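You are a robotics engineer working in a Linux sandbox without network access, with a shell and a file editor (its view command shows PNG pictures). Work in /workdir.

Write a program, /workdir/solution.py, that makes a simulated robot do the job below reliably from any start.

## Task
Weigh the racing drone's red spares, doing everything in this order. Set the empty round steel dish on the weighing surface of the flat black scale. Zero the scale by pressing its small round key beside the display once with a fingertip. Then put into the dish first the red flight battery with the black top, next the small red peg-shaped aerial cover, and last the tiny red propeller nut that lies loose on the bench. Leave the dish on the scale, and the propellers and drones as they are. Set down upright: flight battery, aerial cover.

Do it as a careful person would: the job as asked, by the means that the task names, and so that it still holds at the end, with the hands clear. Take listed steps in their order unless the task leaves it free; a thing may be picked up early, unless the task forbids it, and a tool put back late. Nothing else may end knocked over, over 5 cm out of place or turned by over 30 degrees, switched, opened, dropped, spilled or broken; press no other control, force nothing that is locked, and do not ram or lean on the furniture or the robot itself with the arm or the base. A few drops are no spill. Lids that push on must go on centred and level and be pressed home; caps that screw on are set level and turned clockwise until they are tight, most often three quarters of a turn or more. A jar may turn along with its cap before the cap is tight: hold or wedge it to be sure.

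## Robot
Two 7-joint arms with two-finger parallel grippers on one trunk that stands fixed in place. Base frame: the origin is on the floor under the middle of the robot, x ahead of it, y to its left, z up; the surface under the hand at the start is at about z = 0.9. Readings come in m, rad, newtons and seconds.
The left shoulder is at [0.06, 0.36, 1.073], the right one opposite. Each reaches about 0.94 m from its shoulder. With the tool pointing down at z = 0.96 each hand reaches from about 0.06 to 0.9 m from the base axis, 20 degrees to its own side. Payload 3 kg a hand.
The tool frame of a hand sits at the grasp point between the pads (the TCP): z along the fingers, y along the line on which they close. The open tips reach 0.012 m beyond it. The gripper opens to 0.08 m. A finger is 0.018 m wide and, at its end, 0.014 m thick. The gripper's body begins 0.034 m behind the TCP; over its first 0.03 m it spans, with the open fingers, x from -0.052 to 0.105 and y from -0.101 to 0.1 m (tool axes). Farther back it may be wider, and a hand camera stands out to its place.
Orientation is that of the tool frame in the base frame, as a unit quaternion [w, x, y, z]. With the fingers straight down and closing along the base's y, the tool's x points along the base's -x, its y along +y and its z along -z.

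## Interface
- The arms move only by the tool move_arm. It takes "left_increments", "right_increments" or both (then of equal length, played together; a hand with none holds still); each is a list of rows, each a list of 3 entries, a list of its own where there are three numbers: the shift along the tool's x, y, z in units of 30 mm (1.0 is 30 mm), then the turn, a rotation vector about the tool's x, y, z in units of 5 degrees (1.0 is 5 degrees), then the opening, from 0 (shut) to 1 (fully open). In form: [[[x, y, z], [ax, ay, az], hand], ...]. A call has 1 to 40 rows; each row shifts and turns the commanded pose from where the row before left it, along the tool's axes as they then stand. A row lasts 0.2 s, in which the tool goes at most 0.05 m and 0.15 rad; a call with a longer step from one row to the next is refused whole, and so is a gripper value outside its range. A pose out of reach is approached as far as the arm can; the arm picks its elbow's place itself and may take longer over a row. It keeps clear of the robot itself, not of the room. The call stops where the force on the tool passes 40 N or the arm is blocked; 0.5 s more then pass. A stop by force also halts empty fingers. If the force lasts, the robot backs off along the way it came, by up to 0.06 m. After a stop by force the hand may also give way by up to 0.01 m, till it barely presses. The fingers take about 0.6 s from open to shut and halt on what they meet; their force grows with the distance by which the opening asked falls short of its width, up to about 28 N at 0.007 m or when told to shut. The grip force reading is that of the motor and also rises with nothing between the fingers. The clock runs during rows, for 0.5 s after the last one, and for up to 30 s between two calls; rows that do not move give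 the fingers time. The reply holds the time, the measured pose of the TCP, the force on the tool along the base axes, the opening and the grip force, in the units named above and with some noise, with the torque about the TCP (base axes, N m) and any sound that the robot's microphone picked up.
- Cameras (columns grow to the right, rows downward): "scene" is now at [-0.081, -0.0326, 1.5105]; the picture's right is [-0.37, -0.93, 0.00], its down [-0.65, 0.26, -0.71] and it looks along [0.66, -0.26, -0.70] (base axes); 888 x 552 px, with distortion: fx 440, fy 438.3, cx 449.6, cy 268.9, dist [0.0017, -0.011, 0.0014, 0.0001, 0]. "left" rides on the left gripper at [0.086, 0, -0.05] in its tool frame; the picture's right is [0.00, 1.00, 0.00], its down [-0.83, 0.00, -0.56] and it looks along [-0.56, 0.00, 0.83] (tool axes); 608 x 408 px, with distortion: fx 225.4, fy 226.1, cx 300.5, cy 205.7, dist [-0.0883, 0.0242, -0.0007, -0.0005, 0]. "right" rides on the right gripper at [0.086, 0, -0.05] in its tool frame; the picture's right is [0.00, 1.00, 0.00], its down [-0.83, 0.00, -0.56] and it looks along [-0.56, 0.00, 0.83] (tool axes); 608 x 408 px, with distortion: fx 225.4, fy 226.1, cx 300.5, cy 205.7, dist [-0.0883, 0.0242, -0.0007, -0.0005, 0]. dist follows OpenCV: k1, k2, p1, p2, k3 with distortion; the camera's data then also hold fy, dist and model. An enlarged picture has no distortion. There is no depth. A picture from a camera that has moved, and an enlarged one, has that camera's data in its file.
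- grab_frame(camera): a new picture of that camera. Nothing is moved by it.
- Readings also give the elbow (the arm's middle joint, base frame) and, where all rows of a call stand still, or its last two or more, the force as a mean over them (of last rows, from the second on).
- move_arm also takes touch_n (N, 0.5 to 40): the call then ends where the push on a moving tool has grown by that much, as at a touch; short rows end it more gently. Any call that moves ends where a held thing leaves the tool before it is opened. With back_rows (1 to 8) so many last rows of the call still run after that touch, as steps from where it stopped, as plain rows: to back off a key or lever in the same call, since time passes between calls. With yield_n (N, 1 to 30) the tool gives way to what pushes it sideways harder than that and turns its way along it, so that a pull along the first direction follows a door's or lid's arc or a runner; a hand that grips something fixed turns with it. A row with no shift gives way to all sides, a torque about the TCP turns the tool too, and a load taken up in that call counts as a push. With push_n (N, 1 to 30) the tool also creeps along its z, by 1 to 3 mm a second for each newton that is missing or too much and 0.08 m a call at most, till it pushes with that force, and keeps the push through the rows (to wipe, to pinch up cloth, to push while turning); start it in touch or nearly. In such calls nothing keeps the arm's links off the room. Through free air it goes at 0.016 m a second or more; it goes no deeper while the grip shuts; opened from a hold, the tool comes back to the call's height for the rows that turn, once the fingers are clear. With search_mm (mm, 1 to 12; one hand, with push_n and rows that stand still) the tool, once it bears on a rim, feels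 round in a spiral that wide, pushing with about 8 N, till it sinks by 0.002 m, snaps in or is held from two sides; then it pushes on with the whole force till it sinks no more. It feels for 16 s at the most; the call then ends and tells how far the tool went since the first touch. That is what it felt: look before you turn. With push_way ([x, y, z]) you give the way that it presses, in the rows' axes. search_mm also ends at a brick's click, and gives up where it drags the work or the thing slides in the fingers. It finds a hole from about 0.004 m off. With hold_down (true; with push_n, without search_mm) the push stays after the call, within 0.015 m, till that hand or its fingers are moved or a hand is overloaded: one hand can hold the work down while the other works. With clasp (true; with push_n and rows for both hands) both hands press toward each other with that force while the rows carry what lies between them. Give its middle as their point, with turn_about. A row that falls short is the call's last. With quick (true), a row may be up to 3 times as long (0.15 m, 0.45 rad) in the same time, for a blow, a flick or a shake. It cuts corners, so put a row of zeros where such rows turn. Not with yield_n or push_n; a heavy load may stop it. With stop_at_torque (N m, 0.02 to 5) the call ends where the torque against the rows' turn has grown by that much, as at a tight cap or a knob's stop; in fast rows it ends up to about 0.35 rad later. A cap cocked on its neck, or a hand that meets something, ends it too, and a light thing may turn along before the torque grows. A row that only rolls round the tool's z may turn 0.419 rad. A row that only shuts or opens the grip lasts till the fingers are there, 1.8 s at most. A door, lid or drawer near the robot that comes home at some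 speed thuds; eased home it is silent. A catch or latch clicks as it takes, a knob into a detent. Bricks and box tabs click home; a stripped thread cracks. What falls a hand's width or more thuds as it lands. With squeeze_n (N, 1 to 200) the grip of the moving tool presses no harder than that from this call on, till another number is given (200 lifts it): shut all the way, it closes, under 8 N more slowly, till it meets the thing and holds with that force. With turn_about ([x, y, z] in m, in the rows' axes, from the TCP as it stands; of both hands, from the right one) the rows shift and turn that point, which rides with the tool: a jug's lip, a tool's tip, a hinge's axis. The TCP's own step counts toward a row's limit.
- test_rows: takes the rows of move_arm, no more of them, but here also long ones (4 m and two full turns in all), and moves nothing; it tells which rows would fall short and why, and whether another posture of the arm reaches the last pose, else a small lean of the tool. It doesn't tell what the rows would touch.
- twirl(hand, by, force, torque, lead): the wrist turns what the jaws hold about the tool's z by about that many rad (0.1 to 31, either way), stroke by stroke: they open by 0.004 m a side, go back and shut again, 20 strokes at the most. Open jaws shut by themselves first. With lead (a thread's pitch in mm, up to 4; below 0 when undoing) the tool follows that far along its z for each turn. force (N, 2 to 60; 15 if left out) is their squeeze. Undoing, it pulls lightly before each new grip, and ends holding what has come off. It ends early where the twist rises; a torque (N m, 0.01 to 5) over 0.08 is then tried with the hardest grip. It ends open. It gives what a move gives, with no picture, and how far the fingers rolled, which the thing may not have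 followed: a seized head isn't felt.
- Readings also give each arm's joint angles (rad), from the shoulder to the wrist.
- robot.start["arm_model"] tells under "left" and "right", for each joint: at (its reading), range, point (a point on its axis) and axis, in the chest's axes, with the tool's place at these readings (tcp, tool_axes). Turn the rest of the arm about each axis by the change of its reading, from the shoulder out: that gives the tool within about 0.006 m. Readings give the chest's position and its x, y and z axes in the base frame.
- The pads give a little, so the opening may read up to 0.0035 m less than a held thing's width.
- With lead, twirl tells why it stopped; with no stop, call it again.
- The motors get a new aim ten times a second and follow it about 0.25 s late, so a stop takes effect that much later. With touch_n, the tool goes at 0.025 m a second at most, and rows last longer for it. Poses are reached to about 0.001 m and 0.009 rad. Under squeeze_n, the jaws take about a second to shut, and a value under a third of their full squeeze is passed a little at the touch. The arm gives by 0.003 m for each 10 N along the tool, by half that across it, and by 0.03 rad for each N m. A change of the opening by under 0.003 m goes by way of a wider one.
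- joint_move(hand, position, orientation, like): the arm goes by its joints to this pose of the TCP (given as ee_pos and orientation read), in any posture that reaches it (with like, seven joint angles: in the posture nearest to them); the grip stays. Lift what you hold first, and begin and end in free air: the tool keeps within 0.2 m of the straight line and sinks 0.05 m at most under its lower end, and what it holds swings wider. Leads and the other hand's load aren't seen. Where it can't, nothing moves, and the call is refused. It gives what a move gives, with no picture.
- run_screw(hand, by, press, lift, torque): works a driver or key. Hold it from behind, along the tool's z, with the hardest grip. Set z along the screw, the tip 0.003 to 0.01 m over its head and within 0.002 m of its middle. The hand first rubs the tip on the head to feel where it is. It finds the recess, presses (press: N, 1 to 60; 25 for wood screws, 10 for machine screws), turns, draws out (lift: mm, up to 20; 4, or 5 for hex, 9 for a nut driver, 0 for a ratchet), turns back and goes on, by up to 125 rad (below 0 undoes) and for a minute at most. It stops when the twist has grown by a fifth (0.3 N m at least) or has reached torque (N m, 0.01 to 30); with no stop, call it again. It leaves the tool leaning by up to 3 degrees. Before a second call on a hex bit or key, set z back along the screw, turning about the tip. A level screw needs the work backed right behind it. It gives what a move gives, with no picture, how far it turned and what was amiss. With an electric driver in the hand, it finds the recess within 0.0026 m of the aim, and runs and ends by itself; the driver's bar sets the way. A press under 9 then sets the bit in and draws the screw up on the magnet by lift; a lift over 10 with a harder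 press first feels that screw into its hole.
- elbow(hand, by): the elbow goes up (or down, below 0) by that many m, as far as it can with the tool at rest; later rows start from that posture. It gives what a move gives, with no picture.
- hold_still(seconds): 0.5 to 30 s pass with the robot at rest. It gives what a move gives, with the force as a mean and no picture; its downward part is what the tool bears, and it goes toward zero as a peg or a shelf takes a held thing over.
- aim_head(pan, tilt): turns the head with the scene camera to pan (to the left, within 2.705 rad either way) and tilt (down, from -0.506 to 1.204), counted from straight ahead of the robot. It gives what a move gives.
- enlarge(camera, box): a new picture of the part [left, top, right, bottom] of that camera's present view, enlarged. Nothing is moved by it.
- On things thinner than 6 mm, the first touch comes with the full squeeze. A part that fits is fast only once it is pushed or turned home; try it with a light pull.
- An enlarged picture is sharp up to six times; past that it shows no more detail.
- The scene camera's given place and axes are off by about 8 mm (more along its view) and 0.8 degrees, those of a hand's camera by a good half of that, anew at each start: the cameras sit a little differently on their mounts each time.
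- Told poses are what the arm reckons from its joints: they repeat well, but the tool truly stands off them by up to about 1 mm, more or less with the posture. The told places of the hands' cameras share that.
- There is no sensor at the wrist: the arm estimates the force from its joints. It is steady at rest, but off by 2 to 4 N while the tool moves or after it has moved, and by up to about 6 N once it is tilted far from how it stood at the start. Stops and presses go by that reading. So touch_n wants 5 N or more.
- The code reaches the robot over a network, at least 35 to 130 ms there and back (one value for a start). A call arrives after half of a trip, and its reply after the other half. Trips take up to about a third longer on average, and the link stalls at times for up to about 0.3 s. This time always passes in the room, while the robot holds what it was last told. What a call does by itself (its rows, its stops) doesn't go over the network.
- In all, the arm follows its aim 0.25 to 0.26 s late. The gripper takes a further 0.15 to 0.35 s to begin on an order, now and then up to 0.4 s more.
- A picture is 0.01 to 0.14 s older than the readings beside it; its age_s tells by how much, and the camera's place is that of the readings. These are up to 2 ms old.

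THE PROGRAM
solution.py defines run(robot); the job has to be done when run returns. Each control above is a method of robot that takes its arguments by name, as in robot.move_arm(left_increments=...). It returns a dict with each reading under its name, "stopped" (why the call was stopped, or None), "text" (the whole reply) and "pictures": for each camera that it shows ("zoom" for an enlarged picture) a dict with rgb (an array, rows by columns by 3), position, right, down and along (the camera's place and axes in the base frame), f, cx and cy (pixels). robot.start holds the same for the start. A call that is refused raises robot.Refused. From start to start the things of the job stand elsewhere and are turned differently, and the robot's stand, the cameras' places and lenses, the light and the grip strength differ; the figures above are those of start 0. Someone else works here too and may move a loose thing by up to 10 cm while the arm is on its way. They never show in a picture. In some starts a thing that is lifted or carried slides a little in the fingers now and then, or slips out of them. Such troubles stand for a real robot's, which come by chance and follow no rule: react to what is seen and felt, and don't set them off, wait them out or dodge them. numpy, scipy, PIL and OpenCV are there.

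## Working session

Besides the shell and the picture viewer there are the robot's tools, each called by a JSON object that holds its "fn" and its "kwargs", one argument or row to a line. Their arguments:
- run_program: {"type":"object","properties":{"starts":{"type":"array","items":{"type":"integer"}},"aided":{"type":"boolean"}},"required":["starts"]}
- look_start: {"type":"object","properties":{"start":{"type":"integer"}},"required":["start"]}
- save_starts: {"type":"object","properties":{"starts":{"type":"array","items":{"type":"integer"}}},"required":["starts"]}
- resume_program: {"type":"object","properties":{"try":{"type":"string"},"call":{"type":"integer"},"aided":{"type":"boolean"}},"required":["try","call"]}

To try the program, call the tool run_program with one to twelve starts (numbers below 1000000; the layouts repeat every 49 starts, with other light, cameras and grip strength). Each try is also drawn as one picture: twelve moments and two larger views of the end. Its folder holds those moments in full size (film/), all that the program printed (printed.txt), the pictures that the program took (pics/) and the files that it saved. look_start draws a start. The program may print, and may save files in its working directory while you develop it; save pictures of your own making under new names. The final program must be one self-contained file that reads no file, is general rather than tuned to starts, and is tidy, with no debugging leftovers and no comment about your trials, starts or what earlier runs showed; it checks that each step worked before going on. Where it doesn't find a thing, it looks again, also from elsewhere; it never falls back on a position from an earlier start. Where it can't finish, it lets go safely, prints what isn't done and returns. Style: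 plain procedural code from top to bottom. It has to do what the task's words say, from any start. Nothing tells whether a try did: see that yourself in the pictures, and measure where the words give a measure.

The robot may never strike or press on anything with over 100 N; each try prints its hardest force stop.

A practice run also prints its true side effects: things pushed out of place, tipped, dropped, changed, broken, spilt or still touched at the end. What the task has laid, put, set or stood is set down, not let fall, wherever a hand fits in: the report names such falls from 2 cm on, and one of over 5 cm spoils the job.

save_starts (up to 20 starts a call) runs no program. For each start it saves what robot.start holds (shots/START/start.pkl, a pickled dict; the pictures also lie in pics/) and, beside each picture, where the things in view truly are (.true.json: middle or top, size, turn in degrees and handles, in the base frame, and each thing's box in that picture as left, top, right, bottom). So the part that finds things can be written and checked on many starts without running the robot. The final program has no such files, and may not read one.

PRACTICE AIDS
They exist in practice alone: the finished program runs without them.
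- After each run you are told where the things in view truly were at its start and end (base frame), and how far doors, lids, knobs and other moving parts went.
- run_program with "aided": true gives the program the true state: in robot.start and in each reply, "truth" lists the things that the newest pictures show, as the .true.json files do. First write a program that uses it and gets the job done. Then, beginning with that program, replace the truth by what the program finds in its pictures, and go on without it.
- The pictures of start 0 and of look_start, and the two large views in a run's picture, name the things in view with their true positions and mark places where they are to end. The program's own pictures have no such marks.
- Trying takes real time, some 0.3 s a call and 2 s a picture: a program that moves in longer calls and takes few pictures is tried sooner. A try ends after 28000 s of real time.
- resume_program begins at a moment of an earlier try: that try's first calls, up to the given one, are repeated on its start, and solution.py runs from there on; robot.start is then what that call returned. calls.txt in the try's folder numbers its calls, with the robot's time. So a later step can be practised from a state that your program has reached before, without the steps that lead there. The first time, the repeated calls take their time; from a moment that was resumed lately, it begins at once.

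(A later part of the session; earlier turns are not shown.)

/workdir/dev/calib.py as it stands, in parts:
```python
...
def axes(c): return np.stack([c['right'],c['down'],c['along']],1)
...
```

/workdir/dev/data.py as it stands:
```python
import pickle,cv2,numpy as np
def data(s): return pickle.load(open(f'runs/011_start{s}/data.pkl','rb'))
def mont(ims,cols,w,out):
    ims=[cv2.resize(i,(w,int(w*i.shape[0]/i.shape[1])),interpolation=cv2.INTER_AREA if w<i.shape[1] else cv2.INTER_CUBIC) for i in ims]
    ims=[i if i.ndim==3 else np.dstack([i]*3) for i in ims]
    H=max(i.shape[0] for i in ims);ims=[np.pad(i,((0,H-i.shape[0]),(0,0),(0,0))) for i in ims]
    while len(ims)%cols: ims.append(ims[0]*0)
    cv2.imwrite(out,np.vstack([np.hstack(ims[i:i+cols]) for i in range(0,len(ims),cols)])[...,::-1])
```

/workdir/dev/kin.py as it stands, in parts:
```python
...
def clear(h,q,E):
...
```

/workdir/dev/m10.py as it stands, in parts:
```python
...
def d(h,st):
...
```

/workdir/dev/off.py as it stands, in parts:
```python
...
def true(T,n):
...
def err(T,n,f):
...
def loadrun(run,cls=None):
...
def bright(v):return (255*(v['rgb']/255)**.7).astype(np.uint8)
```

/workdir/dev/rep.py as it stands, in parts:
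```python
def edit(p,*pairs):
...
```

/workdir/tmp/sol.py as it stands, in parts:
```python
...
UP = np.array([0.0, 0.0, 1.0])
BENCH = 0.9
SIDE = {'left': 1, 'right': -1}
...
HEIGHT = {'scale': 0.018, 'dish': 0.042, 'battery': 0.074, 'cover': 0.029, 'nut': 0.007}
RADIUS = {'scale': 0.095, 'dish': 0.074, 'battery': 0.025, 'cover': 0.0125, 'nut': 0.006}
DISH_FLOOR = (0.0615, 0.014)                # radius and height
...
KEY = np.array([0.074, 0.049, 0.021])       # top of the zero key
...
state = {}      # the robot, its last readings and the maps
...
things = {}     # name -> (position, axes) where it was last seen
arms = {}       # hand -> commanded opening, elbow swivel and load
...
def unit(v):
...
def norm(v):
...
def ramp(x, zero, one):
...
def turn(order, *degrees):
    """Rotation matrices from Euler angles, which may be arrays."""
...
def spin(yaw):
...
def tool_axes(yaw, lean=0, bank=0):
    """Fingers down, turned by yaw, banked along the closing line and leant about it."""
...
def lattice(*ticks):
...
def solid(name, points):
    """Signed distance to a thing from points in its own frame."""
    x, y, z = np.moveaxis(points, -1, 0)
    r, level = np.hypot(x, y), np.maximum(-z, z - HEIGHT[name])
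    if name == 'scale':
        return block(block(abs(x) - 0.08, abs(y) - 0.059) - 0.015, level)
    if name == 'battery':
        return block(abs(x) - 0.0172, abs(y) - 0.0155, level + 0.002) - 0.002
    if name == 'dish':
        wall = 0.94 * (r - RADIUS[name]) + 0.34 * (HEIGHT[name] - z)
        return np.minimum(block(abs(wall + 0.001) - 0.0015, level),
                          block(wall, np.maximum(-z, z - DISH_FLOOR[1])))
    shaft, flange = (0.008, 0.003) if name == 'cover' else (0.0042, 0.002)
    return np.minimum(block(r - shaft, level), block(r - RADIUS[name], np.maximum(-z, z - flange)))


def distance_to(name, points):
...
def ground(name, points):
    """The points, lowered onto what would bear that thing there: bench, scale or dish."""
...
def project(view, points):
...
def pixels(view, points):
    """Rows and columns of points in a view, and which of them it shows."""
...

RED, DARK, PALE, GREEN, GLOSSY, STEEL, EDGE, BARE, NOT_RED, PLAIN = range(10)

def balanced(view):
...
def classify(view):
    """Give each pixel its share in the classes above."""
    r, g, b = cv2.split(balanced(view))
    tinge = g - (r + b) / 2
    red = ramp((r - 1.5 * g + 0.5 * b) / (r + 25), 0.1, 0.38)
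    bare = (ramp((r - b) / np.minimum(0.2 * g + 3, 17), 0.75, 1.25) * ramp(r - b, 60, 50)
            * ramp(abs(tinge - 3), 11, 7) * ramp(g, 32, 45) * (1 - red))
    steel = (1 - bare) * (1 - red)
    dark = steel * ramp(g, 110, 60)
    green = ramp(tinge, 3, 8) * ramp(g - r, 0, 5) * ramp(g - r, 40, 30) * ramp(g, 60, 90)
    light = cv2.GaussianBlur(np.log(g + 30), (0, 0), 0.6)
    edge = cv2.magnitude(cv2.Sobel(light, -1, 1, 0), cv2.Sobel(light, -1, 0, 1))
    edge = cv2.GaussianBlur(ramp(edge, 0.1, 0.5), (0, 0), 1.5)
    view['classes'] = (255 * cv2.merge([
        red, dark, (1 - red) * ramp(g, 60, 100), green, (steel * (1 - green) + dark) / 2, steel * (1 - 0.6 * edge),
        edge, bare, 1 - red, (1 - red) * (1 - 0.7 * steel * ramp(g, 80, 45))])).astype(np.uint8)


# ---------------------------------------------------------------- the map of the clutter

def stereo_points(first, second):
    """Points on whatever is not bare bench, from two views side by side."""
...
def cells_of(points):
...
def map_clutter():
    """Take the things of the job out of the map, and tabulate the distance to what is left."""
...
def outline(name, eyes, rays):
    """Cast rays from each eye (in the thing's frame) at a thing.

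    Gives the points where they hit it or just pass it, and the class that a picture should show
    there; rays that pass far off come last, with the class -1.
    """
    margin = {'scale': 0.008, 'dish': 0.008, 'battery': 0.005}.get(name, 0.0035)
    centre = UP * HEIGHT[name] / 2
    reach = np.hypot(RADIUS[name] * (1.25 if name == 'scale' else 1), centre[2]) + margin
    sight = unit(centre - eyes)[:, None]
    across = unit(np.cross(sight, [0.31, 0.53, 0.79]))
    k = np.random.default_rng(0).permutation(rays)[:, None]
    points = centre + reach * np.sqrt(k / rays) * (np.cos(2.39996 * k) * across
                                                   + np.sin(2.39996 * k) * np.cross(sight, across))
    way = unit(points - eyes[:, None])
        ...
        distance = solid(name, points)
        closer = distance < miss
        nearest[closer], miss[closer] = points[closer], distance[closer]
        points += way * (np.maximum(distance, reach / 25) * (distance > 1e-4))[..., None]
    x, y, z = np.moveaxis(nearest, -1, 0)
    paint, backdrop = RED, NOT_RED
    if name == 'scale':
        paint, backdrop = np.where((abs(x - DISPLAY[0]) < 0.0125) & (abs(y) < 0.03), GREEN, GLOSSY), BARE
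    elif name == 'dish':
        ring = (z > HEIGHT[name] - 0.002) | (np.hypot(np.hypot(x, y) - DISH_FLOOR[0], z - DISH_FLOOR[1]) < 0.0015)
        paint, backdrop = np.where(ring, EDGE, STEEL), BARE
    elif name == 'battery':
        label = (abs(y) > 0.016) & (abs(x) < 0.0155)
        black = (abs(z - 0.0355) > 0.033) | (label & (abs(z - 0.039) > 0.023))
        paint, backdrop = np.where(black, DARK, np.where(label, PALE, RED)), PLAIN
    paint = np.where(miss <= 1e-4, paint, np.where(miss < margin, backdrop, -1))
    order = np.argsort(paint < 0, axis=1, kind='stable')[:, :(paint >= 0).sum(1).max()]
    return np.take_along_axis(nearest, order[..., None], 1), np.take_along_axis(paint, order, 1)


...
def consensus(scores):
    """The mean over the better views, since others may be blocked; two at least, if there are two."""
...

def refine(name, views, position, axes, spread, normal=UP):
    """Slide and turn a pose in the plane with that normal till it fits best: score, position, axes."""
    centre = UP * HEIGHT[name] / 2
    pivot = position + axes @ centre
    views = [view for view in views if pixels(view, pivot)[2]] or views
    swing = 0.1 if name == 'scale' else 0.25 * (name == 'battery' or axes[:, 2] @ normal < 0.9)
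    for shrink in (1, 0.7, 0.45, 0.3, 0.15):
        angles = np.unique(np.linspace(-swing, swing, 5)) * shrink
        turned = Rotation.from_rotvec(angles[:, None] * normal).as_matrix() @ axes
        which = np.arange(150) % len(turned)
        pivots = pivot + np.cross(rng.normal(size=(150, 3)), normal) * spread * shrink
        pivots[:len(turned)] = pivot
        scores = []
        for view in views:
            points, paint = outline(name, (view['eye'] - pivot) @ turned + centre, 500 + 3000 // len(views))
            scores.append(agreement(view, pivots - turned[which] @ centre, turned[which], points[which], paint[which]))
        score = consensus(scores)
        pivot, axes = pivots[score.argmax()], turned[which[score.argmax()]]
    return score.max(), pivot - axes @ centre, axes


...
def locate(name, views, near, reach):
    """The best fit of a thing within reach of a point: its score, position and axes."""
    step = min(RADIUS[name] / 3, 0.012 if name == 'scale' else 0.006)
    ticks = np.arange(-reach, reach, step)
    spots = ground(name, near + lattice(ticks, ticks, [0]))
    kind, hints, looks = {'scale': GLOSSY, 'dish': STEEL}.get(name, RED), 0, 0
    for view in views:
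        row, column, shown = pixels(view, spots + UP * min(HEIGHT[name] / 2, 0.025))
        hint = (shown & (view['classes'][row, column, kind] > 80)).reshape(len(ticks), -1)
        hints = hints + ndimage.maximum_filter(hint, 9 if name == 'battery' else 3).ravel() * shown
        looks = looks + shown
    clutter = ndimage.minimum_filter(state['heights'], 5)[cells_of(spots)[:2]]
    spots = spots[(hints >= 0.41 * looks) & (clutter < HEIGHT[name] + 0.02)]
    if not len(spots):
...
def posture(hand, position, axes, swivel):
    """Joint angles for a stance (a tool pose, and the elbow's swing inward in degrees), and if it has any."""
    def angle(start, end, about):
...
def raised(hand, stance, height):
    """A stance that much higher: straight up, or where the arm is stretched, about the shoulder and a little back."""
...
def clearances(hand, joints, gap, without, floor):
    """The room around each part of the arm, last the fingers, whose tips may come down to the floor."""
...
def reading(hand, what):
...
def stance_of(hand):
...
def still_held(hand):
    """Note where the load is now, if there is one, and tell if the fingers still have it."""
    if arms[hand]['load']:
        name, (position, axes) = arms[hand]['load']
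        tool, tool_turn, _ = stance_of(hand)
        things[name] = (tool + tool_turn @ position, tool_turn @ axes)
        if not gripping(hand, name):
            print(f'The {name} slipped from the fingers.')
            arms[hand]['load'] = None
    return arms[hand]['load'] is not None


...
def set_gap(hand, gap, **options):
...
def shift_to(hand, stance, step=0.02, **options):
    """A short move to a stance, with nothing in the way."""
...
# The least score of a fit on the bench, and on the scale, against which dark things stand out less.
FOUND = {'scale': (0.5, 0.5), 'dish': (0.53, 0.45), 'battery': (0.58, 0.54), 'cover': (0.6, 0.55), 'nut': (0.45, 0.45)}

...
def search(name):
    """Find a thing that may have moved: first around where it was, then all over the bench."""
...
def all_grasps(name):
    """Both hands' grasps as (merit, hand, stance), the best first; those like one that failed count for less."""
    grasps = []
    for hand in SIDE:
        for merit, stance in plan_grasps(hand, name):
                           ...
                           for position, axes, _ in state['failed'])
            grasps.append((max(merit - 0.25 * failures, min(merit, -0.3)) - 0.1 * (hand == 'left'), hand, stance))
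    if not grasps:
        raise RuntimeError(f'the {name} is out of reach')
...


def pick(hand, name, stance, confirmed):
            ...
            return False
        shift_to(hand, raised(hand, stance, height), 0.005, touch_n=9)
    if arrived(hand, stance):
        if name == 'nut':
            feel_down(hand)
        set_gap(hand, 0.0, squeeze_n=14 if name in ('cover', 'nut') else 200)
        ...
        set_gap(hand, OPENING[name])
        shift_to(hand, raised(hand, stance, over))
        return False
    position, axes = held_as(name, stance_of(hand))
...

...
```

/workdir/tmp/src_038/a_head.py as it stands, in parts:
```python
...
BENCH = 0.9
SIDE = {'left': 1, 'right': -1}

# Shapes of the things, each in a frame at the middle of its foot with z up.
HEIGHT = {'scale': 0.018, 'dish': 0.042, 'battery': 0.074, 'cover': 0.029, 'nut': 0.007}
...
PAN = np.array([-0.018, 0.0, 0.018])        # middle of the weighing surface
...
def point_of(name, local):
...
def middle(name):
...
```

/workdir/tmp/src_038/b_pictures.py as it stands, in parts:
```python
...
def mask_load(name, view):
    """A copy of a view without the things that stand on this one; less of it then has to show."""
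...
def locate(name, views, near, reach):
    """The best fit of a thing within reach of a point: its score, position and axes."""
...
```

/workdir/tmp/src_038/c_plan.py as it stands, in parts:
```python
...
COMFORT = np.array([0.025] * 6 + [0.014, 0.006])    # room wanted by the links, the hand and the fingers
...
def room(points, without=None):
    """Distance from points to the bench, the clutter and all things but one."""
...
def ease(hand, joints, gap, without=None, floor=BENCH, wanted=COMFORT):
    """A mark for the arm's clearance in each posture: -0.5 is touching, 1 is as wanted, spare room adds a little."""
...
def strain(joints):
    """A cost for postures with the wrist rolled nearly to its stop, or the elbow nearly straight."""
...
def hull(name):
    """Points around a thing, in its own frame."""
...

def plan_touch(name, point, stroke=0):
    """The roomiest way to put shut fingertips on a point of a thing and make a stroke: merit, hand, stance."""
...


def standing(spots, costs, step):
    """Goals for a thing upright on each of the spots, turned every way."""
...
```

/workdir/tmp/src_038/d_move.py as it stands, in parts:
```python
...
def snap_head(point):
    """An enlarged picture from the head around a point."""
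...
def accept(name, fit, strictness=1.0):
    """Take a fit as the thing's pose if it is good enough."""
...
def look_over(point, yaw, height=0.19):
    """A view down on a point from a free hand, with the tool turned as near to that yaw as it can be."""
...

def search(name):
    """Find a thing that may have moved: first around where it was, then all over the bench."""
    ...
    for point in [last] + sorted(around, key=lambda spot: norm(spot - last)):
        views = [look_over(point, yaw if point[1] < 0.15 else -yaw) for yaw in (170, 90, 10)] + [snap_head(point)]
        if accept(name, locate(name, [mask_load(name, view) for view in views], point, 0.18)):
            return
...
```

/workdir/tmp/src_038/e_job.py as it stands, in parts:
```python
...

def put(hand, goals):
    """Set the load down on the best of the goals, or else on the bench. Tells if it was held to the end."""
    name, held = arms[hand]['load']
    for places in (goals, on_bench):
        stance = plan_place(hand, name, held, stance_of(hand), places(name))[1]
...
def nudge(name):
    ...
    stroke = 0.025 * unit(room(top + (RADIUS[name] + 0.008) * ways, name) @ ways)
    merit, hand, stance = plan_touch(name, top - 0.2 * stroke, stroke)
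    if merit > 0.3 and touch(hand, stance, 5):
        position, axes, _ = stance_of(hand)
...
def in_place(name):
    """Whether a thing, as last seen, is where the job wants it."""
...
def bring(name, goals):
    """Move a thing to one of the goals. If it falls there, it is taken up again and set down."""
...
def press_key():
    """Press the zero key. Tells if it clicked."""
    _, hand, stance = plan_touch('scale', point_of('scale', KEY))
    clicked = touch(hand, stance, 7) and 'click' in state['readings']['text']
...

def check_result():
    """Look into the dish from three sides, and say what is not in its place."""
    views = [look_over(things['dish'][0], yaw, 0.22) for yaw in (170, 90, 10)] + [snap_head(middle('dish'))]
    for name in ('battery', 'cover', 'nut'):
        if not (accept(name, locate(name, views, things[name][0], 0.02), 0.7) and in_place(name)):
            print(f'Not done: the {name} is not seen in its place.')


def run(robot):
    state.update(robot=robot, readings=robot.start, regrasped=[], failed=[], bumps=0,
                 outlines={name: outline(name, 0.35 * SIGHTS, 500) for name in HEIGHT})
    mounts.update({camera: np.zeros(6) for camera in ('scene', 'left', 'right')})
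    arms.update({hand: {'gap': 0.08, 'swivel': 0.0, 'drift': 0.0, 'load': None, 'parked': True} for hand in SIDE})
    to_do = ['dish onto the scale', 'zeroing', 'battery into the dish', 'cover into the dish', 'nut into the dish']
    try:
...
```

```bash
cd /workdir && cat > tmp/e.py <<'E'
import sys; sys.path.insert(0,'dev')
from rep import edit
edit('b_pictures.py',
"RED, DARK, PALE, GREEN, GLOSSY, STEEL, EDGE, BARE, NOT_RED, PLAIN = range(10)","RED, DARK, PALE, GREEN, GLOSSY, BARE, NOT_RED, PLAIN = range(8)",
("    steel = (1 - bare) * (1 - red)\n","\n\n# ---------------------------------------------------------------- the map of"),
'''    grey = (1 - bare) * (1 - red)
    dark = grey * ramp(g, 110, 60)
    green = ramp(tinge, 3, 8) * ramp(g - r, 0, 5) * ramp(g - r, 40, 30) * ramp(g, 60, 90)
    view['classes'] = (255 * cv2.merge([
        red, dark, (1 - red) * ramp(g, 60, 100), green, (grey * (1 - green) + dark) / 2,
        bare, 1 - red, (1 - red) * (1 - 0.7 * grey * ramp(g, 80, 45))])).astype(np.uint8)


def edges(view):
    """Each pixel's edge as a complex number: its strength, at twice the angle at which it runs."""
    light = cv2.GaussianBlur(np.log(balanced(view)[..., 1] + 30), (0, 0), 0.6)
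    run = cv2.Sobel(light, -1, 0, 1) - 1j * cv2.Sobel(light, -1, 1, 0)
    return ndimage.gaussian_filter(ramp(abs(run), 0.05, 0.3) * np.exp(2j * np.angle(run)), 1.5)
''',
"{'scale': 0.008, 'dish': 0.008, 'battery': 0.005}","{'scale': 0.008, 'battery': 0.005}",
("    elif name == 'dish':\n        ring","    elif name == 'battery':\n        label"),"",
("def refine(","    for shrink in (1, 0.7"),
'''def locate_dish(views, near, reach):
    """The best fit of the dish. As it mirrors what is around it, only its rim and the edge of its floor count."""
    ring = spin(np.arange(0, 360, 8))[..., 0]
    circles = np.r_[(RADIUS['dish'] - 0.0005) * ring + UP * (HEIGHT['dish'] - 0.0005),
                    DISH_FLOOR[0] * ring[::2] + UP * DISH_FLOOR[1]]

    def edge_shares(view, spots):
        edge = edges(view)
        for part in np.array_split(spots, len(spots) // 2000 + 1):
            points = part[:, None] + circles
            row, column, shown = pixels(view, points)
            tangent = (project(view, points + 0.01 * np.cross(UP, circles)) - project(view, points)) @ [1, 1j]
            along = (edge[row, column] * np.exp(-2j * np.angle(tangent))).real * shown
            yield np.where(shown.mean(1) > 0.5, along.sum(1).clip(0) / (shown.sum(1) + 1), -1)

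    for step in (0.005, 0.0007):
        ticks = np.arange(-reach, reach, step)
        spots = ground('dish', near + lattice(ticks, ticks, [0]))
        score = consensus([np.concatenate(list(edge_shares(view, spots))) for view in views])
        near, reach = spots[score.argmax()], step
    return score.max(), near, np.eye(3)


def refine(name, views, position, axes, spread):
    """Slide and turn a pose over the ground till it fits best: score, position, axes."""
    if name == 'dish':
        return locate_dish(views, position, 0.015)
    centre = UP * HEIGHT[name] / 2
    pivot = position + axes @ centre
    views = [view for view in views if pixels(view, pivot)[2]] or views
    swing = 0.1 if name == 'scale' else 0.25 * (name == 'battery' or axes[2, 2] < 0.9)
''',
"angles[:, None] * normal","angles[:, None] * UP",
"rng.normal(size=(150, 3)), normal)","rng.normal(size=(150, 3)), UP)",
"""    step = min(RADIUS[name] / 3, 0.012""","""    if name == 'dish':
        return locate_dish(views, near, reach)
    step = min(RADIUS[name] / 3, 0.012""",
"{'scale': GLOSSY, 'dish': STEEL}.get(name, RED)","GLOSSY if name == 'scale' else RED",
)
edit('d_move.py',"'dish': (0.53, 0.45)","'dish': (0.48, 0.48)",
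'''            print(f'The {name} slipped from the fingers.')
            arms[hand]['load'] = None
''','''            print(f'The {name} slipped from the fingers.')
            arms[hand]['load'] = None
            set_gap(hand, float(reading(hand, 'finger_gap')) + 0.008)       # in case they still pinch a tip of it
''')
edit('e_job.py',
"max(merit - 0.25 * failures, min(merit, -0.3)) - 0.1 * (hand == 'left'), hand, stance))",
"merit - 0.1 * failures - 0.1 * (hand == 'left'), hand, stance))",
"""            grasps.append((merit - 0.1""","""            merit = max(merit - 0.15 * failures, min(merit, 0))
            grasps.append((merit - 0.1""",
"""        shift_to(hand, raised(hand, stance, height), 0.005, touch_n=9)
""","""        shift_to(hand, raised(hand, stance, height), 0.005, touch_n=9)
        if stance_of(hand)[0][2] > stance[0][2] + height + 0.01:
            break
""",
"""        shift_to(hand, raised(hand, stance, over))
        return False""","""        shift_to(hand, raised(hand, stance_of(hand), over))
        return False""",
)
E
python tmp/e.py && sed -n 1,30p dev/rep.py && cat > tmp/v4.py <<'E'
import sys,re; sys.path.insert(0,'dev')
from off import *
import sol
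for r in sys.argv[1:]:
    L=open(r+'/log.txt').read().split('\n')
    last=[int(m[1]) for l in L for m in [re.search(r'view (\d+)',l)] if m][-4:]
    V=loadrun(r,[]);things.clear(); things.update(V[35][2]);vs=[V[i][0] for i in range(18,30)]
    p=true(V[20][1],'dish')[0]; print(r)
    for dr in (-.001,0,.001):
        o=[]
        for dh in (-.002,0,.002):
            RADIUS['dish']=.074+dr;HEIGHT['dish']=.042+dh
            f=locate_dish(vs,p,.01);o.append('%.3f (%.1f %.1f)'%(f[0],*(1000*(f[1]-p)[:2])))
        print('  ',dr,o)
E
python tmp/v4.py runs/038_start4[013] runs/037_start26
```

```text
def edit(p,*pairs):
    s=open('src/'+p).read()
    for a,b in zip(pairs[::2],pairs[1::2]):
        if isinstance(a,tuple):
            i=s.index(a[0]);j=s.index(a[1],i+1) if a[1] else len(s);s=s[:i]+b+s[j:]
        else:
            assert s.count(a)==1,(s.count(a),a);s=s.replace(a,b)
    open('src/'+p,'w').write(s)Traceback (most recent call last):
  File "/workdir/tmp/v4.py", line 2, in <module>
    from off import *
  File "/workdir/dev/off.py", line 27, in <module>
    COL={RED:(255,0,0),DARK:(0,0,255),PALE:(255,255,255),GREEN:(0,255,0),GLOSSY:(0,0,255),STEEL:(0,255,255),EDGE:(255,0,255)}
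                                                                                          ^^^^^
NameError: name 'STEEL' is not defined
```

```bash
cd /workdir && sed -i 's/,STEEL:(0,255,255),EDGE:(255,0,255)//' dev/off.py && python tmp/v4.py runs/038_start4[013] runs/037_start26
```

```text
runs/038_start40
   -0.001 ['0.669 (-0.1 0.6)', '0.668 (-1.5 1.3)', '0.676 (-1.5 1.3)']
   0 ['0.671 (-1.5 1.3)', '0.683 (-1.5 1.3)', '0.696 (-1.5 0.6)']
   0.001 ['0.681 (-2.9 0.6)', '0.694 (-2.2 0.6)', '0.700 (-0.8 0.6)']
runs/038_start41
   -0.001 ['0.678 (0.6 0.6)', '0.679 (-0.1 -0.1)', '0.681 (-0.1 -0.1)']
   0 ['0.681 (-0.1 -0.1)', '0.687 (-0.1 -0.1)', '0.689 (0.6 0.6)']
   0.001 ['0.679 (-0.1 0.6)', '0.684 (-0.1 0.6)', '0.682 (1.3 0.6)']
runs/038_start43
   -0.001 ['0.664 (-0.1 -2.2)', '0.676 (-0.8 -2.2)', '0.681 (-1.5 -1.5)']
   0 ['0.678 (-2.2 -0.8)', '0.687 (-2.2 -1.5)', '0.690 (-0.8 -1.5)']
   0.001 ['0.681 (-1.5 -0.8)', '0.688 (-1.5 -0.8)', '0.680 (-0.8 -1.5)']
runs/037_start26
   -0.001 ['0.673 (-0.1 -1.5)', '0.677 (-0.8 -2.9)', '0.683 (-1.5 -2.2)']
   0 ['0.687 (-0.8 -2.2)', '0.691 (-0.8 -2.9)', '0.695 (-0.8 -2.2)']
   0.001 ['0.690 (-1.5 -2.2)', '0.696 (-1.5 -2.2)', '0.695 (-0.1 -2.2)']
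```

```bash
cd /workdir && for n in battery cover nut; do echo $n; for d in runs/03[678]_*; do grep "accept -> $n" $d/log.txt | tail -1 | awk '{printf "%s ", $6}'; done | tr ' ' '\n' | sort | tr '\n' ' '; echo; done; cat > tmp/v4.py <<'E'
import sys,re; sys.path.insert(0,'dev')
from off import *
for r in sys.argv[1:]:
    L=open(r+'/log.txt').read().split('\n')
    ids=[int(m[1]) for l in L for m in [re.search(r'view (\d+) scene',l)] if m][2:]
    V=loadrun(r,[]);o=[]
    for i in ids[-7:]:
        things.clear(); things.update(V[i][2]);p=true(V[i][1],'dish')[0]
        f=locate_dish([V[i][0]],p,.11);o.append('%.2f %4.0f'%(f[0],1000*norm(f[1]-p)))
    print(r[5:],' | '.join(o))
E
python tmp/v4.py runs/038_*
```

```text
battery
0.34 0.38 0.39 0.40 0.41 0.47 0.51 0.66 0.67 0.69 0.69 0.69 0.70 0.71 0.71 0.71 0.72 0.72 0.73 0.73 0.73 0.74 0.74 0.76 0.76 0.76 0.77 0.78 
cover
0.09 0.39 0.61 0.62 0.62 0.63 0.63 0.63 0.64 0.66 0.66 0.66 0.66 0.66 0.67 0.68 0.69 0.70 0.70 0.71 0.71 0.71 0.71 0.72 0.73 0.73 0.77 0.81 
nut
0.51 0.58 0.63 0.64 0.66 0.66 0.66 0.67 0.67 0.68 0.68 0.68 0.69 0.70 0.70 0.70 0.70 0.70 0.70 0.71 0.73 0.73 0.74 0.75 0.75 0.76 0.77 0.77 
038_start15 0.62    3 | 0.51    2 | 0.36    3 | 0.37   73 | 0.26    3 | 0.25  136 | 0.19   95
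038_start29 0.23   91 | 0.28   69 | 0.60    1 | 0.33    2 | 0.63    2
038_start36 0.19   50 | 0.48    3 | 0.55    2 | 0.40    3 | 0.61    2
038_start37 0.26   35 | 0.36    4 | 0.26   73 | 0.33    2 | 0.50    4 | 0.36    5 | 0.58    3
038_start38 0.27   92 | 0.47    3 | 0.26  111 | 0.48    3 | 0.58    2 | 0.42    3 | 0.16   88
038_start40 0.62    1 | 0.62    2 | 0.35    1 | 0.20   96 | 0.50    1 | 0.38    1 | 0.55    3
038_start41 0.23   81 | 0.43    4 | 0.54    1 | 0.26   56 | 0.58    0
038_start42 0.48   31 | 0.67    2 | 0.51    2 | 0.49    3 | 0.35    2 | 0.59    3
038_start43 0.51    6 | 0.39    4 | 0.35    4 | 0.64    5 | 0.55    4 | 0.43    4 | 0.55    5
038_start61 0.58    1 | 0.25   72 | 0.45    3 | 0.49    4 | 0.32    4 | 0.56    3
```

```bash
cd /workdir && for d in runs/03[678]_*; do echo -n "${d:5} "; grep "accept -> battery" $d/log.txt | tail -1 | awk '{printf "%s", $6}'; echo; done | awk '$2<0.6' | tr '\n' ' '; cat > tmp/e.py <<'E'
import sys; sys.path.insert(0,'dev')
from rep import edit
edit('a_head.py',"SIDE = {'left': 1, 'right': -1}\n","SIDE = {'left': 1, 'right': -1}\nSPARES = ('battery', 'cover', 'nut')\n")
edit('b_pictures.py',("    circles = np.r_[","\n    def edge_shares"),"    circles = np.r_[RADIUS['dish'] * ring + UP * HEIGHT['dish'], DISH_FLOOR[0] * ring[::2] + UP * DISH_FLOOR[1]]\n",
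"(0.005, 0.0007)","(0.005, 0.001)")
edit('e_job.py',
'''def put(hand, goals):
    """Set the load down on the best of the goals, or else on the bench. Tells if it was held to the end."""
    name, held = arms[hand]['load']
''','''def watch_dish(views):
    """Note it if these views show that the dish has been moved, along with what is in it."""
    fit = locate('dish', views, things['dish'][0], 0.11)
    shift, contents = fit[1] - things['dish'][0], [name for name in SPARES if in_place(name)]
    if norm(shift) > 0.01 and accept('dish', fit):
        for name in contents:
            things[name] = (things[name][0] + shift, things[name][1])


def put(hand, goals):
    """Set the load down on the best of the goals, or else on the bench. Tells if it was held to the end."""
    name, held = arms[hand]['load']
    if goals is in_dish:
        watch_dish([snap_head(middle('dish'))])
''',
("def check_result","def run("),'''def check_result():
    """Look into the dish from three sides, and put back what has left its place."""
    views = views_around(things['dish'][0], 0.22)
    watch_dish(views)
    for name in SPARES:
        if not (accept(name, locate(name, views, things[name][0], 0.02), 0.85) and in_place(name)):
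            search(name)
        if not in_place(name):
            bring(name, in_dish)
    if norm(things['dish'][0] - point_of('scale', PAN)) > 0.03:
        print('Not done: the dish has left the middle of the weighing surface.')


''',
"        for name in ('battery', 'cover', 'nut'):\n            bring","        for name in SPARES:\n            bring",
"for name in HEIGHT})","for name in ('scale', *SPARES)})",
)
edit('d_move.py',
'''def search(name):''','''def views_around(point, height=0.19):
    """Views down on a point from three sides, and one from the head."""
    return [look_over(point, yaw if point[1] < 0.15 else -yaw, height) for yaw in (170, 90, 10)] + [snap_head(point)]


def search(name):''',
"""        views = [look_over(point, yaw if point[1] < 0.15 else -yaw) for yaw in (170, 90, 10)] + [snap_head(point)]
        if accept(name, locate(name, [mask_load(name, view) for view in views], point, 0.18)):""",
"""        if accept(name, locate(name, [mask_load(name, view) for view in views_around(point)], point, 0.18)):""")
E
python tmp/e.py; cat > tmp/v4.py <<'E'
import sys,re; sys.path.insert(0,'dev')
from off import *
for r in sys.argv[1:]:
    L=open(r+'/log.txt').read().split('\n')
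    last=[int(m[1]) for l in L for m in [re.search(r'view (\d+)',l)] if m][-4:]
    if 'scene' not in [l for l in L if 'view ' in l][-1]: last=last[1:]
    V=loadrun(r,last);things.clear(); things.update(V[last[-1]][2]);T=V[last[-1]][1]
    print(r[5:],[err(T,n,locate(n,[V[i][0] for i in last],things[n][0],reach)) for n,reach in (('battery',.02),('battery',.18),('cover',.18),('nut',.18))],flush=True)
E
echo; python tmp/v4.py runs/036_* > tmp/a.txt & python tmp/v4.py runs/038_* > tmp/b.txt; wait; cat tmp/a.txt tmp/b.txt
```

```text
036_start18  036_start19 0.34 036_start20 0.39 036_start21 0.47 036_start22  036_start24 0.51 036_start26 0.40 036_start27 0.41 036_start44 0.38 Traceback (most recent call last):
  File "/workdir/tmp/v4.py", line 8, in <module>
    print(r[5:],[err(T,n,locate(n,[V[i][0] for i in last],things[n][0],reach)) for n,reach in (('battery',.02),('battery',.18),('cover',.18),('nut',.18))],flush=True)
                         ~~~~~~^^^^^^^^^^^^^^^^^^^^^^^^^^^^^^^^^^^^^^^^^^^^^^
  File "/workdir/tmp/sol.py", line 506, in locate
    score.append(consensus([agreement(view, positions[part], axes[part], points[k, :count], paint[k, :count])
                            ~~~~~~~~~^^^^^^^^^^^^^^^^^^^^^^^^^^^^^^^^^^^^^^^^^^^^^^^^^^^^^^^^^^^^^^^^^^^^^^^^
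  File "/workdir/tmp/sol.py", line 398, in agreement
    weight = (paint == kind).sum(1) * {RED: 3, EDGE: 8, GREEN: 10}.get(kind, 1)
                                               ^^^^
NameError: name 'EDGE' is not defined
Traceback (most recent call last):
  File "/workdir/tmp/v4.py", line 8, in <module>
    print(r[5:],[err(T,n,locate(n,[V[i][0] for i in last],things[n][0],reach)) for n,reach in (('battery',.02),('battery',.18),('cover',.18),('nut',.18))],flush=True)
                         ~~~~~~^^^^^^^^^^^^^^^^^^^^^^^^^^^^^^^^^^^^^^^^^^^^^^
  File "/workdir/tmp/sol.py", line 506, in locate
    score.append(consensus([agreement(view, positions[part], axes[part], points[k, :count], paint[k, :count])
                            ~~~~~~~~~^^^^^^^^^^^^^^^^^^^^^^^^^^^^^^^^^^^^^^^^^^^^^^^^^^^^^^^^^^^^^^^^^^^^^^^^
  File "/workdir/tmp/sol.py", line 398, in agreement
    weight = (paint == kind).sum(1) * {RED: 3, EDGE: 8, GREEN: 10}.get(kind, 1)
                                               ^^^^
NameError: name 'EDGE' is not defined
```

```bash
cd /workdir && sed -i 's/{RED: 3, EDGE: 8, GREEN: 10}/{RED: 3, GREEN: 10}/' src/b_pictures.py; python tmp/v4.py runs/036_start{19,20,21,24,26,27,44} > tmp/a.txt & sleep 2; cd /workdir; python tmp/v4.py runs/038_* > tmp/b.txt; wait; cat tmp/a.txt tmp/b.txt | tr -d "',"; python -m pyflakes --version
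```

```text
036_start19 [batt 0.65/0.49 (2.1 0.9) -4.2d batt 0.65/0.42 (1.7 0.6) -1.0d cove 0.61/0.46 (-0.2 0.0)  nut 0.71/0.71 (-0.4 1.3) ]
036_start20 [batt 0.63/0.62 (10.9 -16.3) -75.2d batt 0.77/0.60 (0.5 0.2) -0.6d cove 0.38/0.37 (61.3 -8.8)  LYING nut 0.80/0.52 (-1.6 -0.8) ]
036_start21 [batt 0.72/0.38 (-0.9 0.7) -0.7d batt 0.72/0.47 (-0.8 0.4) -1.1d cove 0.63/0.54 (-1.3 -0.5)  nut 0.75/0.75 (-0.5 -0.9) ]
036_start24 [batt 0.71/0.36 (1.3 0.8) 0.4d batt 0.71/0.45 (1.5 0.6) -1.8d cove 0.65/0.46 (-0.5 0.0)  nut 0.68/0.35 (0.7 0.8) ]
036_start26 [batt 0.70/0.43 (1.1 -0.2) -2.0d batt 0.71/0.44 (1.0 -1.0) -0.9d cove 0.68/0.54 (-1.5 -0.5)  nut 0.66/0.66 (1.1 0.0) ]
036_start27 [batt 0.69/0.43 (0.6 0.2) 0.2d batt 0.69/0.45 (0.8 -0.1) 0.2d cove 0.72/0.55 (-0.6 -0.7)  nut 0.73/0.73 (0.0 0.3) ]
036_start44 [batt 0.68/0.45 (-0.0 0.4) -0.0d batt 0.68/0.46 (-0.1 0.2) -1.5d cove 0.66/0.45 (0.0 0.5)  nut 0.77/0.76 (-0.4 -0.0) ]
038_start15 [batt 0.72/0.54 (0.9 0.8) 0.1d batt 0.71/0.39 (1.1 1.1) 0.1d cove 0.70/0.46 (0.2 1.5)  nut 0.51/0.23 (0.8 0.7) ]
038_start29 [batt 0.73/0.47 (-0.2 0.6) -0.1d batt 0.73/0.58 (-0.3 0.5) -0.1d cove 0.68/0.46 (-0.6 -0.5)  nut 0.69/0.68 (-1.4 -0.3) ]
038_start36 [batt 0.66/0.63 (0.2 1.5) 4.5d batt 0.67/0.46 (0.8 0.9) 1.9d cove 0.66/0.48 (-1.2 0.8)  nut 0.66/0.66 (-0.6 -0.0) ]
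038_start37 [batt 0.72/0.41 (-1.2 1.4) 0.8d batt 0.73/0.41 (-1.2 0.9) 1.1d cove 0.69/0.45 (-1.1 0.7)  nut 0.75/0.75 (-1.0 0.3) ]
038_start38 [batt 0.69/0.44 (0.2 -0.3) -1.1d batt 0.69/0.49 (0.6 -0.2) -1.1d cove 0.63/0.47 (-1.4 -0.1)  nut 0.76/0.76 (-0.6 0.4) ]
038_start40 [batt 0.74/0.42 (0.8 0.2) 0.7d batt 0.74/0.46 (0.5 -0.0) 1.1d cove 0.62/0.48 (-0.9 -0.1)  nut 0.70/0.29 (-0.1 0.5) ]
038_start41 [batt 0.68/0.45 (1.6 0.7) 2.0d batt 0.69/0.52 (1.5 0.0) 2.0d cove 0.65/0.52 (-0.0 -0.1)  nut 0.77/0.29 (0.4 -0.4) ]
038_start42 [batt 0.71/0.61 (-0.5 0.7) 1.4d batt 0.71/0.43 (-0.4 0.9) 1.0d cove 0.73/0.52 (0.4 1.0)  nut 0.74/0.74 (-0.1 0.7) ]
038_start43 [batt 0.74/0.68 (-0.1 0.6) 0.8d batt 0.74/0.44 (-0.1 0.7) 0.4d cove 0.71/0.47 (-0.7 0.0)  nut 0.67/0.67 (-1.3 1.1) ]
038_start61 [batt 0.71/0.70 (0.6 -0.4) -0.9d batt 0.72/0.44 (1.0 -0.5) -1.9d cove 0.73/0.57 (-1.0 -1.3)  nut 0.70/0.70 (-0.5 -0.4) ]
python3.13: No module named pyflakes
```

```bash
cd /workdir && cat > tmp/v4.py <<'E'
import sys,re; sys.path.insert(0,'dev')
from m10 import *
V=loadrun('runs/038_start40',[]);things.clear();things.update(next(v[2] for v in V if len(v[2])==5));map_clutter();things.update(V[58][2])
for z in (.966,.919):
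  for sw in (-17,0,20,40,60):
    print(z,sw,np.round(1000*clearances('right',posture('right',np.array([.617,-.334,z]),tool_axes(-66,47),sw)[0],.054,'battery',BENCH)))
for m,h,st in all_grasps('battery')[:6]: print('%.2f'%m,d(h,st),np.round(1000*clearances(h,posture(h,*st)[0],.054,'battery',BENCH)))
for k,t in V[58][1].items():
    if 'survey' in k and V[50][1][k]['centre']!=t['centre']: print(k,V[50][1][k]['centre'],t['centre'],V[-1][1][k]['centre'],V[50][1][k].get('yaw'),t.get('yaw'),V[-1][1][k].get('yaw'))
from m16 import crop
cv2.imwrite('tmp/map.png',np.hstack([bright(V[i][0]) for i in (57,58)])[...,::-1])
E
python tmp/v4.py; ls runs/038_start40/film
```

```text
0.966 -17 [134. 101.  31.   2.  38.  31.   2.  -1.]
0.966 0 [137. 105.  36.  26.  38.  31.   2.  -1.]
0.966 20 [137. 132.  72.  60.  38.  31.   2.  -1.]
0.966 40 [133. 169. 118.  99.  38.  31.   2.  -1.]
0.966 60 [125. 131. 156. 122.  38.  31.   2.  -1.]
0.919 -17 [132.  80.  11. -13.  -4.  15.  -1.  -1.]
0.919 0 [135.  86.  21.  21.  -4.  15.  -1.  -1.]
0.919 20 [135. 120.  65.  62.  -4.  15.  -1.  -1.]
0.919 40 [131. 163. 114.  90.  -4.  15.  -1.  -1.]
0.919 60 [123. 116. 158.  89.  -4.  15.  -1.  -1.]
-1.00 r [ 0.616 -0.332  0.919] y-65 l47 b0 s0 [135.  85.  21.  21.  -3.  17.  -2.  -1.]
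-1.02 r [ 0.616 -0.334  0.919] y-65 l45 b0 s0 [136.  91.  23.  22.   3.  20.  -2.  -1.]
-1.52 r [ 0.618 -0.338  0.919] y-65 l35 b0 s0 [138. 113.  36.  27.  32.  29.  -5.  -1.]
-1.57 r [ 0.618 -0.338  0.919] y115 l-36 b0 s0 [137. 111.  34.  26.  29.  30.  -4.  -1.]
-1.66 r [ 0.618 -0.338  0.919] y115 l-35 b0 s0 [138. 113.  36.  27.  32.  29.  -5.  -1.]
-2.55 r [ 0.618 -0.338  0.919] y-65 l25 b0 s0 [139. 135.  51.  34.  63.  21. -12.  -1.]
survey drone front left motor [0.549, -0.325, 0.976] [0.557, -0.319, 0.944] [0.484, -0.348, 0.976] None None None
survey drone [0.461, -0.478, 1.004] [0.49, -0.469, 1.015] [0.474, -0.486, 1.017] -90.0 -88.0 -84.0
00_0s.png
01_19s.png
02_41s.png
03_74s.png
04_96s.png
05_156s.png
06_196s.png
07_252s.png
08_323s.png
09_456s.png
10_574s.png
11_703s.png
```

View /workdir/runs/038_start40/film.png

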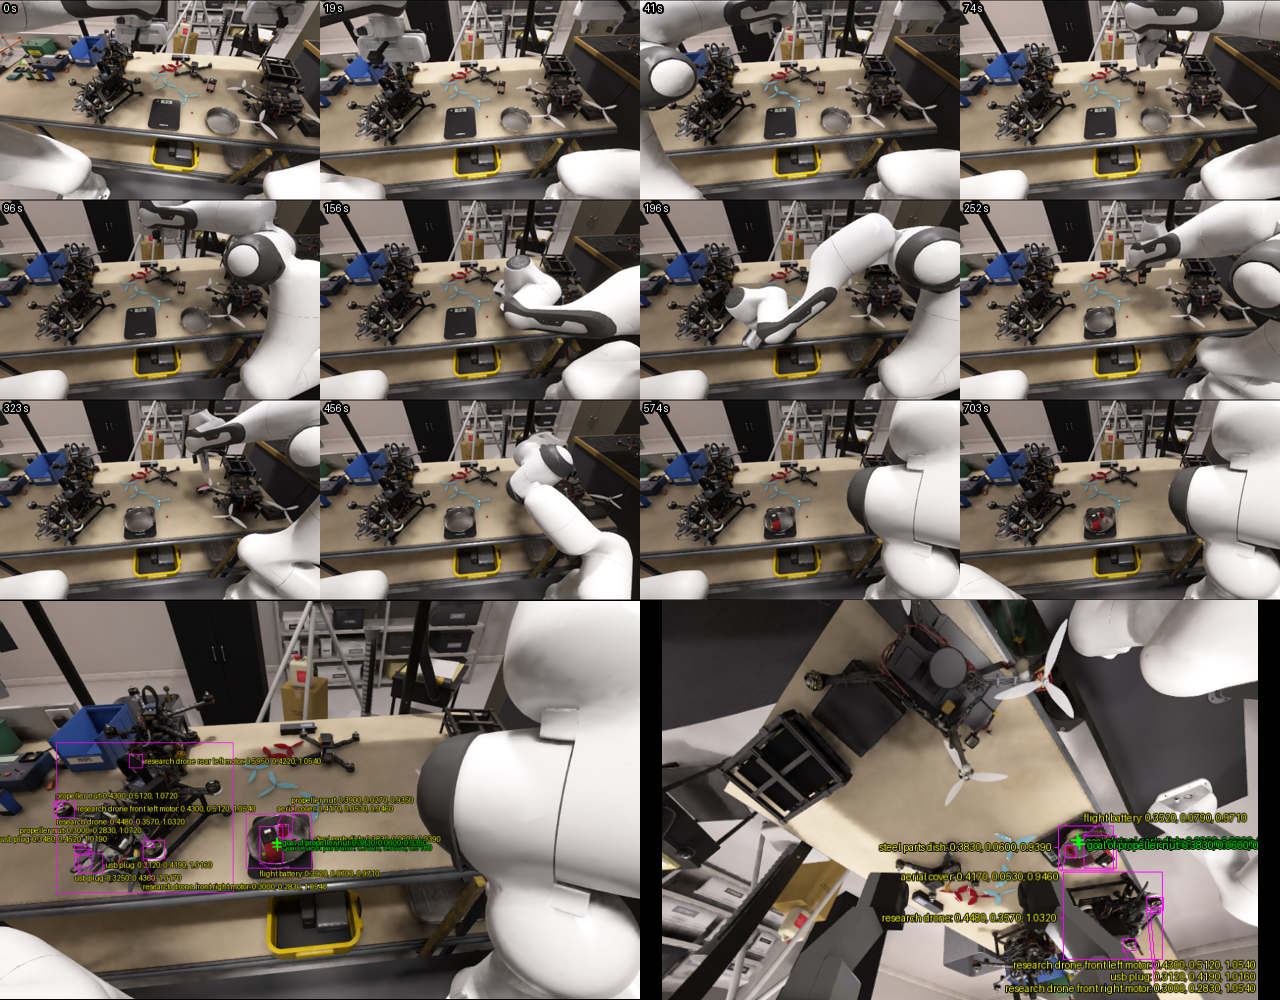

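```bash
cd /workdir && cat > tmp/e.py <<'E'
import sys; sys.path.insert(0,'dev')
from rep import edit
edit('c_plan.py',("def plan_touch(","def standing("),'''def plan_touch(name, points, stroke=0, leans=(0,)):
    """The roomiest way to put shut fingertips on one of a thing's points and make a stroke: merit, hand, stance."""
    which, yaws, leans = lattice(range(len(points)), range(-180, 180, 5), leans).T
    axes, options = tool_axes(yaws, leans), []
    position = np.array(points)[which] - 0.012 * axes[..., 2] + 0.009 * np.sign(leans)[:, None] * axes[..., 0]
    for hand in SIDE:
        joints, reached = posture(hand, position, axes, 0 * yaws)
        before, after = (posture(hand, position + shift, axes, 0 * yaws)[0] for shift in (UP * 0.03, stroke))
        merit = (np.minimum(ease(hand, joints, 0.0, name), ease(hand, after, 0.0, name))
                 + ease(hand, before, 0.0, name, BENCH, 1.7 * COMFORT) - strain(joints) - 9 * ~reached
                 - 0.1 * (hand == 'left') - 0.1 * (which > 0) - 0.004 * abs(leans))
        options.append((merit.max(), hand, (position[merit.argmax()], axes[merit.argmax()], 0.0)))
    return max(options, key=lambda option: option[0])


''')
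edit('e_job.py',"plan_touch('scale', point_of('scale', KEY))","plan_touch('scale', [point_of('scale', KEY)])",
"""    merit, hand, stance = plan_touch(name, top - 0.2 * stroke, stroke)
""","""    points = [top + offset * things[name][1][:, 2] for offset in ((0, -0.025, 0.025) if name == 'battery' else (0,))]
    merit, hand, stance = plan_touch(name, points - 0.2 * stroke, stroke, (0, -20, 20, 40))
""")
E
python tmp/e.py; cat > dev/m23.py <<'E'
# Monte Carlo of lying poses near the carry path
import sys,re; sys.path.insert(0,'dev')
from m10 import *
R=np.random.default_rng(1);n=sys.argv[1]
for r in sys.argv[2:]:
    V=loadrun('runs/'+r,[]);things.clear();things.update(next(v[2] for v in V if len(v[2])==5));map_clutter()
    things['dish']=(point_of('scale',PAN),np.eye(3));a=things[n][0];b=things['dish'][0];out=[]
    if n=='cover':things['battery']=(b+[-.02,.02,.014],np.eye(3))
    while len(out)<14:
        c=a+(b-a)*R.random()**2+R.normal(size=3)*.05;c[2]=BENCH+(.019 if n=='battery' else .01)
        A=turn('ZYZ',R.uniform(0,360),90 if n=='battery' else 100,0);things[n]=(c-A[:,2]*HEIGHT[n]/2,A)
        if r=='038_start40' and not out and n=='battery':things[n]=V[58][2][n]
        P=point_of(n,hull(n)*[.75,.75,1]);H=state['heights'][cells_of(P)[:2]]
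        if ((H>0)&((H<.07)|(H>.1))).any() or distance_to('scale',P).min()<0:continue
        g=all_grasps(n)[0][0];s='%.1f'%g
        if g<0:
            ways = spin(np.arange(0, 360, 15))[..., 0]
            top = 2 * middle(n) - ground(n, middle(n))
            stroke = 0.025 * unit(room(top + (RADIUS[n] + 0.008) * ways, n) @ ways)
            points = [top + offset * things[n][1][:, 2] for offset in ((0, -0.025, 0.025) if n == 'battery' else (0,))]
            s+='(%.1f>%.1f %.2f,%.2f)'%(plan_touch(n,[top-.2*stroke],stroke)[0],plan_touch(n,points-.2*stroke,stroke,(0,-20,20,40))[0],*middle(n)[:2])
        out.append(s)
    print(r,*out,flush=True)
E
python dev/m23.py battery 038_start{40,41,43,15} 037_start{31,34} > tmp/a.txt & sleep 2; cd /workdir; python dev/m23.py cover 038_start{40,41,43,15} 037_start{31,34} > tmp/b.txt; wait; cat tmp/a.txt tmp/b.txt
```

```text
038_start40 -1.0(-1.4>1.8 0.61,-0.32) 0.0 0.4 0.9 0.1 0.9 0.9 0.9 0.6 0.9 0.9 0.9 0.6 0.9
038_start41 0.9 -0.5(2.1>2.1 0.39,-0.06) 0.9 0.9 0.9 -0.8(2.1>2.1 0.40,-0.05) 0.9 0.9 0.9 0.9 0.6 0.9 0.9 0.9
038_start43 0.8 0.7 0.9 0.9 0.9 0.9 0.8 0.9 0.8 0.9 0.2 0.9 -0.3(-1.2>1.9 0.61,-0.21) 0.8
038_start15 0.9 0.3 0.9 0.9 0.9 0.9 0.9 0.9 0.4 0.5 0.9 0.9 0.9 -1.0(-1.0>1.8 0.61,-0.25)
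037_start31 0.6 0.9 0.7 0.9 0.9 0.9 0.9 0.9 0.9 0.9 0.9 0.9 -1.0(0.9>1.8 0.46,-0.25) -0.2(2.1>2.1 0.51,-0.08)
037_start34 0.1 0.9 0.6 -0.1(-2.5>-1.8 0.49,-0.34) 0.9 0.9 0.8 0.9 0.9 0.6 0.9 0.3 0.9 0.9Traceback (most recent call last):
  File "/workdir/dev/m23.py", line 15, in <module>
    g=all_grasps(n)[0][0];s='%.1f'%g
      ~~~~~~~~~~^^^
  File "/workdir/tmp/sol.py", line 1222, in all_grasps
    raise RuntimeError(f'the {name} is out of reach')
RuntimeError: the cover is out of reach
```

```bash
cd /workdir && sed -i 's/        g=all_grasps(n)\[0\]\[0\];s=/        try:g=all_grasps(n)[0][0]\n        except RuntimeError:g=-9\n        s=/; s/size=3)\*.05/size=3)*(.05 if n=="battery" else .03)/' dev/m23.py; python dev/m23.py cover 038_start{40,41,43} > tmp/a.txt & sleep 2; cd /workdir; python dev/m23.py cover 038_start15 037_start{31,34} > tmp/b.txt; wait; cat tmp/a.txt tmp/b.txt
```

```text
038_start40 0.7 -0.4(-7.3>1.8 0.81,0.00) 0.7 -1.0(-7.4>-3.2 0.90,0.02) 1.0 0.7 -0.7(2.0>2.0 0.78,-0.01) 1.0 1.0 0.8 1.0 -0.6(-7.3>1.6 0.82,-0.00) 0.7 0.7
038_start41 0.7 0.4 1.0 1.0 0.7 1.0 0.7 1.0 0.7 1.0 0.8 1.0 0.3 0.1
038_start43 -1.6(-7.8>-7.8 0.94,0.08) 0.9 -1.0(-7.7>-7.7 0.94,0.09) -1.7(-10.2>-8.0 0.94,0.07) -9.0(-7.9>-7.9 0.95,0.08) 0.6 1.0 0.8 0.9 0.8 0.3 0.7 0.7 0.7
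038_start15 0.6 -1.2(-9.1>1.2 0.86,0.00) 0.7 0.9 0.7 -1.0(-8.7>1.5 0.83,-0.01) 1.0 1.0 0.6 1.0 -1.4(-9.1>0.8 0.87,-0.00) 0.7 0.7 -0.6(-9.0>1.4 0.84,-0.00)
037_start31 -0.3(-7.8>2.0 0.81,0.03) 1.0 1.0 0.7 1.0 0.7 1.0 1.0 0.7 0.8 1.0 0.5 0.8 0.7
037_start34 1.0 0.6 -0.3(-7.3>2.0 0.84,-0.03) -0.6(-7.4>0.8 0.85,-0.02) 0.6 1.0 1.0 0.8 0.7 1.0 0.7 0.7 1.0 0.7
```

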